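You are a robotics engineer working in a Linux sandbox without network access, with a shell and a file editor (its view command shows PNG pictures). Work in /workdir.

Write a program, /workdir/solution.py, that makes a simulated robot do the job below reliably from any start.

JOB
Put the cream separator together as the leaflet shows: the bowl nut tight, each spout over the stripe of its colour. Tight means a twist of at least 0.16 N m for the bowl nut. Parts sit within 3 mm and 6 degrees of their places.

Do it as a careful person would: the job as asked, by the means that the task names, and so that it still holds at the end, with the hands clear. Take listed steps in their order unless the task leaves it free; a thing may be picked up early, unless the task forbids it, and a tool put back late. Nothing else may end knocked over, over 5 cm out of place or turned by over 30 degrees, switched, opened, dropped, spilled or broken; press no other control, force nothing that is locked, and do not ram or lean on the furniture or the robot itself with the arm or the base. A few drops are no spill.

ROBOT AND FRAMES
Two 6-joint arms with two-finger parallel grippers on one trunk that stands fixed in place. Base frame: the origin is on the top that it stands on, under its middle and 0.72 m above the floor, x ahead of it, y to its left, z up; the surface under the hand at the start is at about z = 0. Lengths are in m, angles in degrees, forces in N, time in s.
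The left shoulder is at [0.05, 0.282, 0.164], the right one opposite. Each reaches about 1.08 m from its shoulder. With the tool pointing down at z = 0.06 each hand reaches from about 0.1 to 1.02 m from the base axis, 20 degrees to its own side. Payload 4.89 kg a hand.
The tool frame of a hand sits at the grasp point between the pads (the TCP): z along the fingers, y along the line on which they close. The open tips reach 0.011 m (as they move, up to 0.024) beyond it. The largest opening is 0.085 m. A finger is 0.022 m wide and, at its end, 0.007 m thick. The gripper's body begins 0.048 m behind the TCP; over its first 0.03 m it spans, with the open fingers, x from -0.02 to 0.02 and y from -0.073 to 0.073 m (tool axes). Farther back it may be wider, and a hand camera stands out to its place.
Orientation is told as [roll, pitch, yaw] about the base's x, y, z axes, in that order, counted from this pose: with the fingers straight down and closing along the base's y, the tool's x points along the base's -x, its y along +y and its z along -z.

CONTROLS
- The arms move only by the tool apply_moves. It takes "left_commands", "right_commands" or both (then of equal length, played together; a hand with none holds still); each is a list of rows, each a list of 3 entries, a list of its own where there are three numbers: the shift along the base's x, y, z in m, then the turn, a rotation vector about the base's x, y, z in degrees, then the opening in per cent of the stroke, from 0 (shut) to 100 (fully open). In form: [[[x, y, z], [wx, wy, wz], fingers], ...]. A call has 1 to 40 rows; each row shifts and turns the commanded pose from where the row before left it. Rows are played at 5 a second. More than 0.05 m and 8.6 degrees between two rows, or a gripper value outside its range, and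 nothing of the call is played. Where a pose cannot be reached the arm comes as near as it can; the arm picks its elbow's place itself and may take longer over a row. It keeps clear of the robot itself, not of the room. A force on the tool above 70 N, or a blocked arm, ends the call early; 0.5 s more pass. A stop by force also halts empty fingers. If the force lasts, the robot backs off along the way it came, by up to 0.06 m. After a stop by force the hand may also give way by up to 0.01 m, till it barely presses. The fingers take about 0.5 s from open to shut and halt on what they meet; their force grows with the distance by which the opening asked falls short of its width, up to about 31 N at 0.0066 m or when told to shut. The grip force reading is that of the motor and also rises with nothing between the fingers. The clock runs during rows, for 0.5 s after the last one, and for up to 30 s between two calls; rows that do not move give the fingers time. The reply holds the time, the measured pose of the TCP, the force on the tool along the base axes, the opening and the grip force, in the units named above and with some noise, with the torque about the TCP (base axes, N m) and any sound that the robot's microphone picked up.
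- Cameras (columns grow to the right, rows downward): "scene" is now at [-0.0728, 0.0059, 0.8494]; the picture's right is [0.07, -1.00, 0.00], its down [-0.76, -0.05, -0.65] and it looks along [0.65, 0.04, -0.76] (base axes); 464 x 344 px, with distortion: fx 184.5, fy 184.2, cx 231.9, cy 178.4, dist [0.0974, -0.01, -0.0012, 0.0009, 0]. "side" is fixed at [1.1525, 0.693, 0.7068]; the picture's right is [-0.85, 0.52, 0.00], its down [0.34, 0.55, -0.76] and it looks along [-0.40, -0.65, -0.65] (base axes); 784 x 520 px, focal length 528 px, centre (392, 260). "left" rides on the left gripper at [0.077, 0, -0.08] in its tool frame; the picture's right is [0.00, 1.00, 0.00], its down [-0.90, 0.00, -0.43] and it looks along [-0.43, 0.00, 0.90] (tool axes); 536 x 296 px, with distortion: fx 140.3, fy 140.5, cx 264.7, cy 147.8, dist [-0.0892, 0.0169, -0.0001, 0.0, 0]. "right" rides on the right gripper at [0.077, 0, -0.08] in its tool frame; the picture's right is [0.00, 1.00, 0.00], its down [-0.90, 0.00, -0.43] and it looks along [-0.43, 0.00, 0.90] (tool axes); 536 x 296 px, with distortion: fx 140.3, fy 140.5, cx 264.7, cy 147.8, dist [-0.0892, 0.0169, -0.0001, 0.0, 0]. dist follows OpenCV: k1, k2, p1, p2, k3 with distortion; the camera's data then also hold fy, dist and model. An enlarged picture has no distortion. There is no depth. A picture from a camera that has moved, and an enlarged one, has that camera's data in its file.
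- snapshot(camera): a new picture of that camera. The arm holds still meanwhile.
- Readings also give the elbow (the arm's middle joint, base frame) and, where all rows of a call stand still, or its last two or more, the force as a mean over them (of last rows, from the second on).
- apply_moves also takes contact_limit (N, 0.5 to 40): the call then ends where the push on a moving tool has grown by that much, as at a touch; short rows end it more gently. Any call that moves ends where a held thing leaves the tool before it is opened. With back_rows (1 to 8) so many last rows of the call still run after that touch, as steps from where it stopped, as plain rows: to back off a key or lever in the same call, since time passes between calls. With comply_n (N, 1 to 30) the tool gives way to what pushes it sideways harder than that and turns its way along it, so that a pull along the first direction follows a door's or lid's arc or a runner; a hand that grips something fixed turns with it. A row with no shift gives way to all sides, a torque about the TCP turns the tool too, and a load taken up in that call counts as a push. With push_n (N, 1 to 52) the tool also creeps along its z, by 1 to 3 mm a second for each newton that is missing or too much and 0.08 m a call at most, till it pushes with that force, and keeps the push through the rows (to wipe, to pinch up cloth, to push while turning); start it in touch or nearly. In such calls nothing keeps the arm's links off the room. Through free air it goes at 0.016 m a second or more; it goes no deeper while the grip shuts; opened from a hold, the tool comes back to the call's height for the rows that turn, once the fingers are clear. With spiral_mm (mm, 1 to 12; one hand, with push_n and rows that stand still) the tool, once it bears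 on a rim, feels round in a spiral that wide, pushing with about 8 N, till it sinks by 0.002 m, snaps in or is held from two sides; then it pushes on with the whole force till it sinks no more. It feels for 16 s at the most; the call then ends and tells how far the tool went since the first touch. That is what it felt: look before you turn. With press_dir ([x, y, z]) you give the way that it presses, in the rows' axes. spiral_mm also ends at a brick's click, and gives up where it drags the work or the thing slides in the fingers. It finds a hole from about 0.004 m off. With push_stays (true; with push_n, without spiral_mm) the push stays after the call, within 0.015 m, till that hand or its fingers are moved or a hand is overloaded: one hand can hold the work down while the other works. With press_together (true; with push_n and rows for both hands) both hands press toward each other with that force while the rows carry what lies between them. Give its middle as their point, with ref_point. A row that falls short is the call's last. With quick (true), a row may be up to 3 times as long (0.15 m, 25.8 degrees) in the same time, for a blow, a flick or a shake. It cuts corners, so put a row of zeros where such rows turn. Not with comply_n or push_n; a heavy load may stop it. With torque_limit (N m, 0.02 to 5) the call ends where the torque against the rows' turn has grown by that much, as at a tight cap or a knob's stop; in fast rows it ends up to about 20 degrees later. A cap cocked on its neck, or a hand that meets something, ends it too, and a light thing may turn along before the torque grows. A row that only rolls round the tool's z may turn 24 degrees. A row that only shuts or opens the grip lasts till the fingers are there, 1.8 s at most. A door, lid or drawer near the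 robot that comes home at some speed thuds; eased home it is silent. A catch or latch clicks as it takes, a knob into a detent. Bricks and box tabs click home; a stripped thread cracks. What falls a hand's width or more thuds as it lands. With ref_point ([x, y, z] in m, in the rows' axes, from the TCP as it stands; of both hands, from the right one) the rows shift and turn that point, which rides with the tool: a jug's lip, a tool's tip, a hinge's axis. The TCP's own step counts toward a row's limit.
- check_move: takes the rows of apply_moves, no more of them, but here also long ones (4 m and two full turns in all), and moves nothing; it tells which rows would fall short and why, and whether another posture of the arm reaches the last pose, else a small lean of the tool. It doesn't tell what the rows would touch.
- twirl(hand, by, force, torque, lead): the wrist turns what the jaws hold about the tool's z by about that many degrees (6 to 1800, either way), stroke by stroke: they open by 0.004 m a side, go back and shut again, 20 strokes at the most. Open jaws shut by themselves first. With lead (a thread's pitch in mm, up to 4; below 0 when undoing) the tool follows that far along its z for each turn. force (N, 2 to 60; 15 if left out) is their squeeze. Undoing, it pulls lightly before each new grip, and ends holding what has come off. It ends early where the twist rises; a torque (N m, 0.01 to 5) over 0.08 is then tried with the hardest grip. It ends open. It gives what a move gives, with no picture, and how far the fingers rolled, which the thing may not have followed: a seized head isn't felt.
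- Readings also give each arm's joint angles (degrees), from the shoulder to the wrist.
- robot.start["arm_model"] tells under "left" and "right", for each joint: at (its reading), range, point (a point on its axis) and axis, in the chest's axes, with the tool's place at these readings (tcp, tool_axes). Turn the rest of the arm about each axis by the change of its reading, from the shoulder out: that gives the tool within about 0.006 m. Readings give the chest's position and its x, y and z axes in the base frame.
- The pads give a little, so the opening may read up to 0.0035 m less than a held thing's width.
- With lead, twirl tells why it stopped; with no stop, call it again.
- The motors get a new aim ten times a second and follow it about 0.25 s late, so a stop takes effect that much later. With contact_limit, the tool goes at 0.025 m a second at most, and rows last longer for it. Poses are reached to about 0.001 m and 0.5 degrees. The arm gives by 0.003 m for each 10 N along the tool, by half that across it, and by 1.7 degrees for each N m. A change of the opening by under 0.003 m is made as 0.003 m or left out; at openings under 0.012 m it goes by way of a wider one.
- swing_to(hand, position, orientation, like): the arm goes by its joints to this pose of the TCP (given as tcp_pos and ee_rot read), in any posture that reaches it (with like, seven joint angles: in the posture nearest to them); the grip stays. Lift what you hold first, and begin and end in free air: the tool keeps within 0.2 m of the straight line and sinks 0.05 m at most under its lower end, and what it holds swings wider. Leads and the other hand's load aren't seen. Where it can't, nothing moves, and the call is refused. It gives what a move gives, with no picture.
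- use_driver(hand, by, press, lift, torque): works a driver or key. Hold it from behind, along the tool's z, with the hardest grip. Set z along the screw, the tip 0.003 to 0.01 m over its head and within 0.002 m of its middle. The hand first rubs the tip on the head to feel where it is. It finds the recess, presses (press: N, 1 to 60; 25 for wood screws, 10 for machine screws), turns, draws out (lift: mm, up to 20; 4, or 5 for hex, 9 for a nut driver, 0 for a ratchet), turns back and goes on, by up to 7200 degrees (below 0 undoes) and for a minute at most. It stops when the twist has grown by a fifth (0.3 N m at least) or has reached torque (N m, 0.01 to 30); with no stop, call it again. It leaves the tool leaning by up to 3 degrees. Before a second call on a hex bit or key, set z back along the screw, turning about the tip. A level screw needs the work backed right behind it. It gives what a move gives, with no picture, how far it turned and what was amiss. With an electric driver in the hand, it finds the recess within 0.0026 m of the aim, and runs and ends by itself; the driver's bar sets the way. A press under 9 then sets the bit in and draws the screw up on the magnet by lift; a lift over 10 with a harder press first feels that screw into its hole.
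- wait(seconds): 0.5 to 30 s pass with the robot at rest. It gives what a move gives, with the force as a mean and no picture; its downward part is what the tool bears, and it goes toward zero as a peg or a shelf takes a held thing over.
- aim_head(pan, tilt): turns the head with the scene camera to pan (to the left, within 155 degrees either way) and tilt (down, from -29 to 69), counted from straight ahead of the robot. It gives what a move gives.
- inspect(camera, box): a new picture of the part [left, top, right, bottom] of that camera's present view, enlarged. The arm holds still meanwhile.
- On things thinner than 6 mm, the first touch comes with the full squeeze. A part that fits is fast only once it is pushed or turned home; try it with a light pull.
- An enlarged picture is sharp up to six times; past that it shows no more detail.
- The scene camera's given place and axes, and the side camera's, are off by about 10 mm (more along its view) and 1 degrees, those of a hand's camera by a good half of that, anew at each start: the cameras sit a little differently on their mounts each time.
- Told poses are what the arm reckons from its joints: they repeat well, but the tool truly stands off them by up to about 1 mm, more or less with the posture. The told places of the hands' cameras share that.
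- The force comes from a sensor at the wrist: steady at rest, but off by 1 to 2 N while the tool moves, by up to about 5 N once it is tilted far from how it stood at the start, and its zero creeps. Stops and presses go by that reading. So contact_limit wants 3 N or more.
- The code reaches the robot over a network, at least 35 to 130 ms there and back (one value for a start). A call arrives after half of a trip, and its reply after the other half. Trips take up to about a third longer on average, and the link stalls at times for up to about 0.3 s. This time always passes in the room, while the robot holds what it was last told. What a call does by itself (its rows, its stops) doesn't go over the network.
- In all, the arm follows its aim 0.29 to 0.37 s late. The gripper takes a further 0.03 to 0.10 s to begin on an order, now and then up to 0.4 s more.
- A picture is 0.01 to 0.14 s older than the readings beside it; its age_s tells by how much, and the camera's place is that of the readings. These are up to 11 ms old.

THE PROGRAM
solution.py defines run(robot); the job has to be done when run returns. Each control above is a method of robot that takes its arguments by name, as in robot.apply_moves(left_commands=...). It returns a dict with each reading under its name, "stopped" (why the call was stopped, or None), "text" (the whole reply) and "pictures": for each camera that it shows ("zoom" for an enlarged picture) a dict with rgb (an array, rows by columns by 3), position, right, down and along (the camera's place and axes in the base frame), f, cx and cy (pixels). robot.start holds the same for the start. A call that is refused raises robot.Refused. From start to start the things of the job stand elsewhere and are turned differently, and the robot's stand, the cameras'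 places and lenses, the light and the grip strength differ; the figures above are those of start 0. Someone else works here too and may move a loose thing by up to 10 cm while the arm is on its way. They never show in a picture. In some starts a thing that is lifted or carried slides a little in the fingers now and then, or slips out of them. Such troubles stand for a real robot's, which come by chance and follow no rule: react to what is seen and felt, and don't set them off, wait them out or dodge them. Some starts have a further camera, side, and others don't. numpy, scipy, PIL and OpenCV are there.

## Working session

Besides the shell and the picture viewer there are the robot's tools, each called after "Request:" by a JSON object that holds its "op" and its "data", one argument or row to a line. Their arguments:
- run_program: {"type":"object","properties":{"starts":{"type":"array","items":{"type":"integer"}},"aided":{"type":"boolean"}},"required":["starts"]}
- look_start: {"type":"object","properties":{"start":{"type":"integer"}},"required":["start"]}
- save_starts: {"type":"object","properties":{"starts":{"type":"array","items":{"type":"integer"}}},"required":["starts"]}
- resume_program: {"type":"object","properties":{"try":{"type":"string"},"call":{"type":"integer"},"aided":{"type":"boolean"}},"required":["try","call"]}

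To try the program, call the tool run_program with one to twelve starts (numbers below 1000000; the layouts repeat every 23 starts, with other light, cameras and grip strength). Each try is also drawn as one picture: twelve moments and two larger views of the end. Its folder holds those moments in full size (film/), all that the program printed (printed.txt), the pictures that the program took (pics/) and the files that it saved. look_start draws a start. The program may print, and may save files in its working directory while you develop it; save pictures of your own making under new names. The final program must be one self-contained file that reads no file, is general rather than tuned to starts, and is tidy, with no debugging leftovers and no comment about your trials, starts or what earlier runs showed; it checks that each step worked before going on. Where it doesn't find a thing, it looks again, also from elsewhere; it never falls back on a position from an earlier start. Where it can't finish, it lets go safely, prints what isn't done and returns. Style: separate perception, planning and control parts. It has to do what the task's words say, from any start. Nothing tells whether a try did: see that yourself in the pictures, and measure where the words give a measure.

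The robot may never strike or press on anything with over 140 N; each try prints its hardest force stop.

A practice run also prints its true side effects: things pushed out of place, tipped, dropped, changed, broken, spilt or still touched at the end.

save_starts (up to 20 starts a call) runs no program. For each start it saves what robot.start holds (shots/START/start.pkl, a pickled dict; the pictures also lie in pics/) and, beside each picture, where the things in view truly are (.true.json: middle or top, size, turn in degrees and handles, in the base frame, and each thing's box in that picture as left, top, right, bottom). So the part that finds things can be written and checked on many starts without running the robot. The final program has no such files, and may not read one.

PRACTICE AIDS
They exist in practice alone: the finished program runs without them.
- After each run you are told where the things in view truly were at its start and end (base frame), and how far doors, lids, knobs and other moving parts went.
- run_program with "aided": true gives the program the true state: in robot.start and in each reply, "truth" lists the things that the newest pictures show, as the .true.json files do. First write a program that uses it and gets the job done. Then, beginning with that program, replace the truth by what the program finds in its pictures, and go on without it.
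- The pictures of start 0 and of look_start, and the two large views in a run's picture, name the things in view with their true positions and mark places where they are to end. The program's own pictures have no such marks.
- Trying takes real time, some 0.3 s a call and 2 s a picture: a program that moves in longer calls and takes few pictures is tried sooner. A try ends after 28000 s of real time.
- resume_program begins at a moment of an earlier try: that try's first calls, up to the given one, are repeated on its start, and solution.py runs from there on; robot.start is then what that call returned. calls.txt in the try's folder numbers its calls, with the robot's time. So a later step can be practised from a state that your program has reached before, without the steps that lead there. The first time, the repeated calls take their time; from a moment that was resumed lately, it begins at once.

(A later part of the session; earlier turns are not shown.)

Request:
{"op": "run_program", "data": {
  "starts": [49,50,55,59,63,48],
  "aided": true
}}

```text
start 49: the program ran to its end; ended at 613 s after 303 calls; force stops 0; side effects: sep nut was dropped, not set down; sep chamber was dropped, not set down; sep tank was dropped, not set down; sep skim was dropped, not set down; picture: runs/025_start49/film.png
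truly, at the start (base frame, m): bowl foot middle [0.651, -0.211, 0.058], turned 90.0 degrees; brass distributor middle [0.854, -0.177, 0.039], turned -105.0 degrees; cone disc middle [0.921, -0.435, 0.03], turned 90.0 degrees; cone disc middle [0.921, -0.345, 0.03], turned 90.0 degrees; rubber ring middle [0.656, -0.435, 0.025], turned 90.0 degrees; cone disc middle [0.921, -0.255, 0.03], turned 90.0 degrees; cone disc middle [0.836, -0.435, 0.03], turned 90.0 degrees; cone disc middle [0.836, -0.345, 0.03], turned 90.0 degrees; bowl hood middle [0.658, -0.303, 0.042], turned 103.0 degrees; cone disc middle [0.836, -0.255, 0.03], turned 90.0 degrees; cone disc middle [0.751, -0.435, 0.03], turned 90.0 degrees; cone disc middle [0.751, -0.345, 0.03], turned 90.0 degrees; milk tank middle [0.689, 0.373, 0.05], turned -84.0 degrees; green top cone middle [0.751, -0.255, 0.036], turned 90.0 degrees; blue milk spout middle [0.76, 0.089, 0.053], turned 0.0 degrees; tap stopper middle [0.597, 0.204, 0.018], turned 50.0 degrees
truly, at the end (base frame, m): bowl foot middle [0.629, -0.134, 0.058], turned 93.0 degrees; brass distributor middle [0.85, -0.177, 0.039], turned -105.0 degrees; cone disc middle [0.854, -0.289, 0.03], turned 94.0 degrees; cone disc middle [0.921, -0.345, 0.03], turned 90.0 degrees; rubber ring middle [0.655, -0.43, 0.025], turned 85.0 degrees; cone disc middle [0.922, -0.257, 0.03], turned 88.0 degrees; cone disc middle [0.836, -0.435, 0.03], turned 90.0 degrees; cone disc middle [0.835, -0.347, 0.03], turned 86.0 degrees; bowl hood middle [0.647, -0.294, 0.042], turned 102.0 degrees; cone disc middle [0.778, -0.156, 0.018], turned 87.0 degrees; cone disc middle [0.751, -0.435, 0.03], turned 90.0 degrees; cone disc middle [0.75, -0.344, 0.03],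 turned 91.0 degrees; milk tank middle [0.687, 0.371, 0.05], turned -84.0 degrees; green top cone middle [0.74, -0.215, 0.029], turned -97.0 degrees; blue milk spout middle [0.768, 0.142, 0.047], turned -28.0 degrees; tap stopper middle [0.597, 0.204, 0.018], turned 50.0 degrees
green top cone  carry h0.18 off 81 z29 tilt 121
cone disc       carry h0.18 off 1 z18 tilt 0
cone disc       lift  h0.09 off 3 z30 tilt 0
distributor     lift  h0.10 off 0 z39 tilt 0
cone disc       lift  h0.11 off 4 z30 tilt 0
bowl foot trouble the bowl foot is not where it was
bowl nut        carry h0.15 None
bowl hood       lift  h0.10 off 6 z42 tilt 0
rubber ring     lift  h0.09 off 0 z25 tilt 0
cone disc       carry h0.16 off 10 z30 tilt 27
float           carry h0.17 None
float chamber   lift  h0.11 None
yellow spout    lift  h0.09 None
blue spout      carry h0.16 off 60 z53 tilt 0
milk tank       lift  h0.16 off 2 z50 tilt 0

start 50: the program ran to its end; ended at 639 s after 313 calls; force stops 0; side effects: none; picture: runs/025_start50/film.png
truly, at the start (base frame, m): bowl foot middle [0.651, -0.26, 0.058], turned 90.0 degrees; brass distributor middle [0.844, -0.141, 0.039], turned 164.0 degrees; cone disc middle [0.921, -0.485, 0.03], turned 90.0 degrees; cone disc middle [0.921, -0.395, 0.03], turned 90.0 degrees; rubber ring middle [0.656, -0.485, 0.025], turned 90.0 degrees; cone disc middle [0.921, -0.305, 0.03], turned 90.0 degrees; cone disc middle [0.836, -0.485, 0.03], turned 90.0 degrees; cone disc middle [0.836, -0.395, 0.03], turned 90.0 degrees; bowl hood middle [0.656, -0.37, 0.042], turned 90.0 degrees; cone disc middle [0.836, -0.305, 0.03], turned 90.0 degrees; cone disc middle [0.751, -0.485, 0.03], turned 90.0 degrees; cone disc middle [0.751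, -0.395, 0.03], turned 90.0 degrees; milk tank middle [0.708, 0.309, 0.05], turned 95.0 degrees; green top cone middle [0.751, -0.305, 0.036], turned 90.0 degrees; blue milk spout middle [0.761, 0.039, 0.053], turned 0.0 degrees; tap stopper middle [0.604, 0.035, 0.019], turned -129.0 degrees
truly, at the end (base frame, m): bowl foot middle [0.673, -0.212, 0.058], turned 90.0 degrees; brass distributor middle [0.876, -0.227, 0.039], turned 161.0 degrees; cone disc middle [0.921, -0.485, 0.03], turned 90.0 degrees; cone disc middle [0.907, -0.399, 0.032], turned 78.0 degrees; rubber ring middle [0.653, -0.483, 0.025], turned 93.0 degrees; cone disc middle [0.921, -0.305, 0.03], turned 90.0 degrees; cone disc middle [0.836, -0.485, 0.03], turned 90.0 degrees; cone disc middle [0.834, -0.381, 0.032], turned 90.0 degrees; bowl hood middle [0.678, -0.212, 0.076], turned 88.0 degrees; cone disc middle [0.826, -0.315, 0.032], turned 105.0 degrees; cone disc middle [0.751, -0.486, 0.03], turned 90.0 degrees; cone disc middle [0.742, -0.392, 0.032], turned 101.0 degrees; milk tank middle [0.705, 0.305, 0.05], turned 95.0 degrees; green top cone middle [0.738, -0.217, 0.023], turned 90.0 degrees; blue milk spout middle [0.729, 0.036, 0.053], turned -3.0 degrees; tap stopper middle [0.6, 0.03, 0.019], turned -130.0 degrees
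green top cone  carry h0.17 off 1 z23 tilt 0
cone disc       lift  h0.11 off 9 z32 tilt 31
cone disc       lift  h0.09 off 9 z32 tilt 33
distributor trouble the distributor is not where it was
cone disc       lift  h0.11 off 2 z32 tilt 32
bowl foot       carry h0.15 off 1 z58 tilt 0
bowl nut        lift  h0.09 None
bowl hood       carry h0.18 off 15 z76 tilt 12
rubber ring     lift  h0.09 off 2 z25 tilt 0
cone disc       lift  h0.09 off 1 z32 tilt 33
float           carry h0.17 None
float chamber   lift  h0.10 None
yellow spout    lift  h0.10 None
blue spout      lift  h0.08 off 13 z53 tilt 0
milk tank       lift  h0.12 off 7 z50 tilt 0

start 55: the program ran to its end; ended at 616 s after 306 calls; force stops 0; side effects: none; picture: runs/025_start55/film.png
truly, at the start (base frame, m): bowl foot middle [0.701, -0.361, 0.058], turned 90.0 degrees; brass distributor middle [0.955, -0.309, 0.039], turned -99.0 degrees; cone disc middle [0.971, -0.585, 0.03], turned 90.0 degrees; cone disc middle [0.971, -0.495, 0.03], turned 90.0 degrees; rubber ring middle [0.706, -0.586, 0.025], turned 90.0 degrees; cone disc middle [0.971, -0.405, 0.03], turned 90.0 degrees; cone disc middle [0.886, -0.585, 0.03], turned 90.0 degrees; cone disc middle [0.886, -0.495, 0.03], turned 90.0 degrees; bowl hood middle [0.706, -0.471, 0.042], turned 90.0 degrees; cone disc middle [0.886, -0.405, 0.03], turned 90.0 degrees; cone disc middle [0.801, -0.586, 0.03], turned 90.0 degrees; cone disc middle [0.801, -0.496, 0.03], turned 90.0 degrees; milk tank middle [0.712, 0.203, 0.05], turned -78.0 degrees; green top cone middle [0.801, -0.406, 0.036], turned 90.0 degrees; blue milk spout middle [0.787, -0.027, 0.053], turned 14.0 degrees; tap stopper middle [0.662, -0.15, 0.019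], turned -171.0 degrees
truly, at the end (base frame, m): bowl foot middle [0.704, -0.362, 0.058], turned 90.0 degrees; brass distributor middle [0.954, -0.308, 0.039], turned -106.0 degrees; cone disc middle [0.976, -0.572, 0.032], turned 97.0 degrees; cone disc middle [0.973, -0.491, 0.033], turned 96.0 degrees; rubber ring middle [0.715, -0.59, 0.025], turned 91.0 degrees; cone disc middle [0.971, -0.405, 0.03], turned 90.0 degrees; cone disc middle [0.886, -0.585, 0.03], turned 90.0 degrees; cone disc middle [0.837, -0.388, 0.026], turned 93.0 degrees; bowl hood middle [0.715, -0.458, 0.042], turned 90.0 degrees; cone disc middle [0.888, -0.407, 0.03], turned 91.0 degrees; cone disc middle [0.801, -0.586, 0.03], turned 90.0 degrees; cone disc middle [0.811, -0.486, 0.032], turned 63.0 degrees; milk tank middle [0.713, 0.086, 0.051], turned -83.0 degrees; green top cone middle [0.785, -0.308, 0.029], turned 89.0 degrees; blue milk spout middle [0.791, -0.031, 0.053], turned 26.0 degrees; tap stopper middle [0.656, -0.151, 0.019], turned -172.0 degrees
green top cone  carry h0.17 off 5 z29 tilt 12
cone disc       carry h0.16 off 6 z26 tilt 19
cone disc       lift  h0.11 off 9 z32 tilt 32
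distributor     lift  h0.08 off 0 z39 tilt 0
cone disc       lift  h0.11 off 6 z32 tilt 33
bowl foot       lift  h0.09 off 0 z58 tilt 0
bowl nut        lift  h0.10 None
bowl hood       lift  h0.11 off 9 z42 tilt 0
rubber ring     lift  h0.11 off 3 z25 tilt 0
cone disc       lift  h0.12 off 3 z33 tilt 33
float           carry h0.15 None
float chamber   lift  h0.12 None
yellow spout no way
blue spout      lift  h0.11 off 35 z53 tilt 0
milk tank       carry h0.18 off 46 z51 tilt 2

start 59: the program ran to its end; ended at 576 s after 283 calls; force stops 0; side effects: sep feed was dropped, not set down; sep skim was dropped, not set down; sep chamber was dropped, not set down; sep cream was dropped, not set down; picture: runs/025_start59/film.png
truly, at the start (base frame, m): bowl foot middle [0.651, -0.161, 0.058], turned 90.0 degrees; brass distributor middle [0.817, -0.132, 0.039], turned -84.0 degrees; cone disc middle [0.921, -0.385, 0.03], turned 90.0 degrees; cone disc middle [0.921, -0.295, 0.03], turned 90.0 degrees; rubber ring middle [0.656, -0.385, 0.025], turned 90.0 degrees; cone disc middle [0.921, -0.205, 0.03], turned 90.0 degrees; cone disc middle [0.836, -0.385, 0.03], turned 90.0 degrees; cone disc middle [0.836, -0.295, 0.03], turned 90.0 degrees; bowl hood middle [0.656, -0.271, 0.042], turned 90.0 degrees; cone disc middle [0.836, -0.205, 0.03], turned 90.0 degrees; cone disc middle [0.751, -0.385, 0.03], turned 90.0 degrees; cone disc middle [0.751, -0.295, 0.03], turned 90.0 degrees; milk tank middle [0.71, 0.43, 0.05], turned 168.0 degrees; green top cone middle [0.751, -0.205, 0.036], turned 90.0 degrees; blue milk spout middle [0.76, 0.139, 0.053], turned 0.0 degrees; tap stopper middle [0.537, 0.03, 0.042], turned -133.0 degrees
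truly, at the end (base frame, m): bowl foot middle [0.649, -0.165, 0.058], turned 90.0 degrees; brass distributor middle [0.845, -0.176, 0.027], turned 113.0 degrees; cone disc middle [0.921, -0.385, 0.03], turned 90.0 degrees; cone disc middle [0.921, -0.295, 0.03], turned 90.0 degrees; rubber ring middle [0.656, -0.386, 0.025], turned 85.0 degrees; cone disc middle [0.921, -0.205, 0.03], turned 90.0 degrees; cone disc middle [0.774, -0.183, 0.033], turned 95.0 degrees; cone disc middle [0.842, -0.296, 0.032], turned 98.0 degrees; bowl hood middle [0.654, -0.27, 0.042], turned 85.0 degrees; cone disc middle [0.832, -0.206, 0.038], turned 67.0 degrees; cone disc middle [0.755, -0.388, 0.033], turned 83.0 degrees; cone disc middle [0.751, -0.295, 0.03], turned 90.0 degrees; milk tank middle [0.71, 0.43, 0.05], turned 168.0 degrees; green top cone middle [0.704, -0.188, 0.029], turned 1.0 degrees; blue milk spout middle [0.745, 0.181, 0.047], turned -27.0 degrees; tap stopper middle [0.537, 0.03, 0.042], turned -133.0 degrees
green top cone  carry h0.18 off 101 z29 tilt 119
cone disc       lift  h0.11 off 2 z30 tilt 0
cone disc       lift  h0.11 off 2 z33 tilt 34
distributor     carry h0.19 off 153 z27 tilt 106
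cone disc       carry h0.18 off 2 z33 tilt 35
bowl foot       lift  h0.10 off 1 z58 tilt 0
bowl nut trouble the bowl nut is not where it was
bowl hood trouble it slipped out of the fingers
rubber ring     lift  h0.10 off 3 z25 tilt 0
cone disc       lift  h0.12 off 2 z32 tilt 35
float           lift  h0.09 None
float chamber   carry h0.19 None
yellow spout    lift  h0.14 None
blue spout trouble the left arm stopped short: out of reach
Giving up: the left arm stopped short: out of reach
Not done: the bowl foot is not fitted; the rubber ring is not fitted; the distributor is not fitted; the cone disc is not fitted; the green top cone is not fitted; the bowl hood is not fitted; the bowl nut is not fitted; the blue spout is not fitted; the yellow spout is not fitted; the float chamber is not fitted; the float is not fitted; the milk tank is not fitted; the stopper is not fitted; the nut is not tight.
dev: 283 calls, 576 s, cpu 70

start 63: the program ran to its end; ended at 602 s after 288 calls; force stops 0; side effects: none; picture: runs/025_start63/film.png
truly, at the start (base frame, m): bowl foot middle [0.655, -0.303, 0.058], turned 59.0 degrees; brass distributor middle [0.84, -0.249, 0.039], turned -152.0 degrees; cone disc middle [0.921, -0.536, 0.03], turned 90.0 degrees; cone disc middle [0.921, -0.446, 0.03], turned 90.0 degrees; rubber ring middle [0.656, -0.536, 0.025], turned 90.0 degrees; cone disc middle [0.921, -0.356, 0.03], turned 90.0 degrees; cone disc middle [0.836, -0.536, 0.03], turned 90.0 degrees; cone disc middle [0.836, -0.446, 0.03], turned 90.0 degrees; bowl hood middle [0.656, -0.421, 0.042], turned 90.0 degrees; cone disc middle [0.836, -0.356, 0.03], turned 90.0 degrees; cone disc middle [0.751, -0.536, 0.03], turned 90.0 degrees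; cone disc middle [0.751, -0.446, 0.03], turned 90.0 degrees; milk tank middle [0.665, 0.246, 0.05], turned -16.0 degrees; green top cone middle [0.751, -0.356, 0.036], turned 90.0 degrees; blue milk spout middle [0.76, -0.011, 0.053], turned 0.0 degrees; tap stopper middle [0.575, 0.097, 0.015], turned -138.0 degrees
truly, at the end (base frame, m): bowl foot middle [0.658, -0.302, 0.058], turned 63.0 degrees; brass distributor middle [0.835, -0.25, 0.039], turned -153.0 degrees; cone disc middle [0.79, -0.29, 0.03], turned 87.0 degrees; cone disc middle [0.921, -0.446, 0.03], turned 90.0 degrees; rubber ring middle [0.656, -0.536, 0.025], turned 90.0 degrees; cone disc middle [0.873, -0.314, 0.018], turned -111.0 degrees; cone disc middle [0.836, -0.536, 0.03], turned 90.0 degrees; cone disc middle [0.836, -0.446, 0.03], turned 90.0 degrees; bowl hood middle [0.659, -0.428, 0.042], turned 90.0 degrees; cone disc middle [0.758, -0.247, 0.029], turned 84.0 degrees; cone disc middle [0.751, -0.536, 0.03], turned 90.0 degrees; cone disc middle [0.74, -0.437, 0.032], turned 78.0 degrees; milk tank middle [0.671, 0.269, 0.05], turned -15.0 degrees; green top cone middle [0.735, -0.286, 0.03], turned 90.0 degrees; blue milk spout middle [0.734, 0.004, 0.053], turned 7.0 degrees; tap stopper middle [0.575, 0.097, 0.015], turned -139.0 degrees
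green top cone  carry h0.16 off 2 z30 tilt 14
cone disc       carry h0.16 off 44 z18 tilt 180
cone disc       carry h0.17 off 16 z25 tilt 15
distributor     lift  h0.11 off 2 z39 tilt 0
cone disc       lift  h0.12 off 12 z32 tilt 31
bowl foot       lift  h0.11 off 3 z58 tilt 0
bowl nut no way
bowl hood       lift  h0.08 off 1 z42 tilt 0
rubber ring no way
cone disc       carry h0.19 off 3 z30 tilt 27
float           carry h0.16 None
float chamber   carry h0.18 None
yellow spout    lift  h0.15 None
blue spout      lift  h0.11 off 15 z53 tilt 0
milk tank       lift  h0.12 off 23 z50 tilt 0

start 48: the program ran to its end; ended at 558 s after 271 calls; force stops 0; side effects: none; picture: runs/025_start48/film.png
truly, at the start (base frame, m): bowl foot middle [0.651, -0.261, 0.058], turned 90.0 degrees; brass distributor middle [0.906, -0.226, 0.039], turned 90.0 degrees; cone disc middle [0.921, -0.486, 0.03], turned 90.0 degrees; cone disc middle [0.921, -0.396, 0.03], turned 90.0 degrees; rubber ring middle [0.656, -0.486, 0.025], turned 90.0 degrees; cone disc middle [0.921, -0.306, 0.03], turned 90.0 degrees; cone disc middle [0.836, -0.486, 0.03], turned 90.0 degrees; cone disc middle [0.836, -0.396, 0.03], turned 90.0 degrees; bowl hood middle [0.656, -0.371, 0.042], turned 90.0 degrees; cone disc middle [0.836, -0.306, 0.03], turned 90.0 degrees; cone disc middle [0.751, -0.486, 0.03], turned 90.0 degrees; cone disc middle [0.751, -0.396, 0.03], turned 90.0 degrees; milk tank middle [0.721, 0.234, 0.05], turned 90.0 degrees; green top cone middle [0.751, -0.306, 0.036], turned 90.0 degrees; blue milk spout middle [0.761, 0.039, 0.053], turned 0.0 degrees; tap stopper middle [0.589, 0.157, 0.017], turned 112.0 degrees
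truly, at the end (base frame, m): bowl foot middle [0.647, -0.26, 0.058], turned 91.0 degrees; brass distributor middle [0.903, -0.226, 0.039], turned 89.0 degrees; cone disc middle [0.921, -0.486, 0.03], turned 90.0 degrees; cone disc middle [0.786, -0.205, 0.024], turned 89.0 degrees; rubber ring middle [0.656, -0.486, 0.025], turned 90.0 degrees; cone disc middle [0.983, -0.266, 0.009], turned 174.0 degrees; cone disc middle [0.848, -0.409, 0.035], turned -73.0 degrees; cone disc middle [0.84, -0.392, 0.033], turned 96.0 degrees; bowl hood middle [0.655, -0.37, 0.042], turned 90.0 degrees; cone disc middle [0.838, -0.305, 0.03], turned 93.0 degrees; cone disc middle [0.751, -0.486, 0.03], turned 90.0 degrees; cone disc middle [0.751, -0.396, 0.03], turned 90.0 degrees; milk tank middle [0.725, 0.144, 0.05], turned 108.0 degrees; green top cone middle [0.761, -0.301, 0.037], turned 99.0 degrees; blue milk spout middle [0.774, 0.005, 0.053], turned -1.0 degrees; tap stopper middle [0.589, 0.156, 0.017], turned 112.0 degrees
green top cone  lift  h0.09 off 2 z37 tilt 34
cone disc       lift  h0.10 off 6 z33 tilt 35
cone disc       carry h0.19 off 3 z24 tilt 13
distributor trouble it slipped out of the fingers
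cone disc       lift  h0.11 off 66 z9 tilt 175
bowl foot       lift  h0.08 off 3 z58 tilt 0
bowl nut no way
bowl hood trouble it slipped out of the fingers
rubber ring no way
cone disc       carry h0.17 off 110 z35 tilt 40
float           lift  h0.08 None
float chamber   lift  h0.09 None
yellow spout    lift  h0.11 None
blue spout      lift  h0.12 off 34 z53 tilt 0
milk tank       carry h0.17 off 65 z50 tilt 0
```

```bash
cd /workdir; ls; wc -l src/*; cat build.py
```

```text
build.py
dev
m.py
pics
runs
shots
solution.py
src
start0
tmp
    11 src/00_head.py
   242 src/10_geometry.py
    75 src/20_parts.py
   130 src/25_job.py
   151 src/30_vision.py
   116 src/35_fit.py
   346 src/40_scene.py
    73 src/50_arm.py
   127 src/55_room.py
   205 src/60_plan.py
   132 src/70_hand.py
   189 src/75_crew.py
   217 src/80_fitter.py
    93 src/90_job.py
  2107 total
"usage: build.py [final] [resume=runs/NNN_startS:TAG] [stop=N] [exp=file]"
import glob,sys,re
opt=dict(a.split('=') if '=' in a else (a,1) for a in sys.argv[1:])
txt='\n\n'.join(open(f).read().strip('\n')+'\n' for f in sorted(glob.glob('/workdir/src/*.py')))
if 'final' not in opt:
    res=None
    if 'resume' in opt:
        d,tag=opt['resume'].split(':'); res=f'/workdir/{d}/c/{tag}.pkl'
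        print([l for l in open(f'/workdir/{d}/dev.txt') if f'==== {tag} ' in l])
    txt+=f"\nRESUME={res!r}; STOP_AT={opt.get('stop')}; EXPERIMENT={('/workdir/'+opt['exp']) if 'exp' in opt else None!r}\n"+open('/workdir/dev/tail.py').read()
compile(txt,'solution.py','exec'); open('/workdir/solution.py','w').write(txt); print(len(txt.split('\n')),'lines')
```

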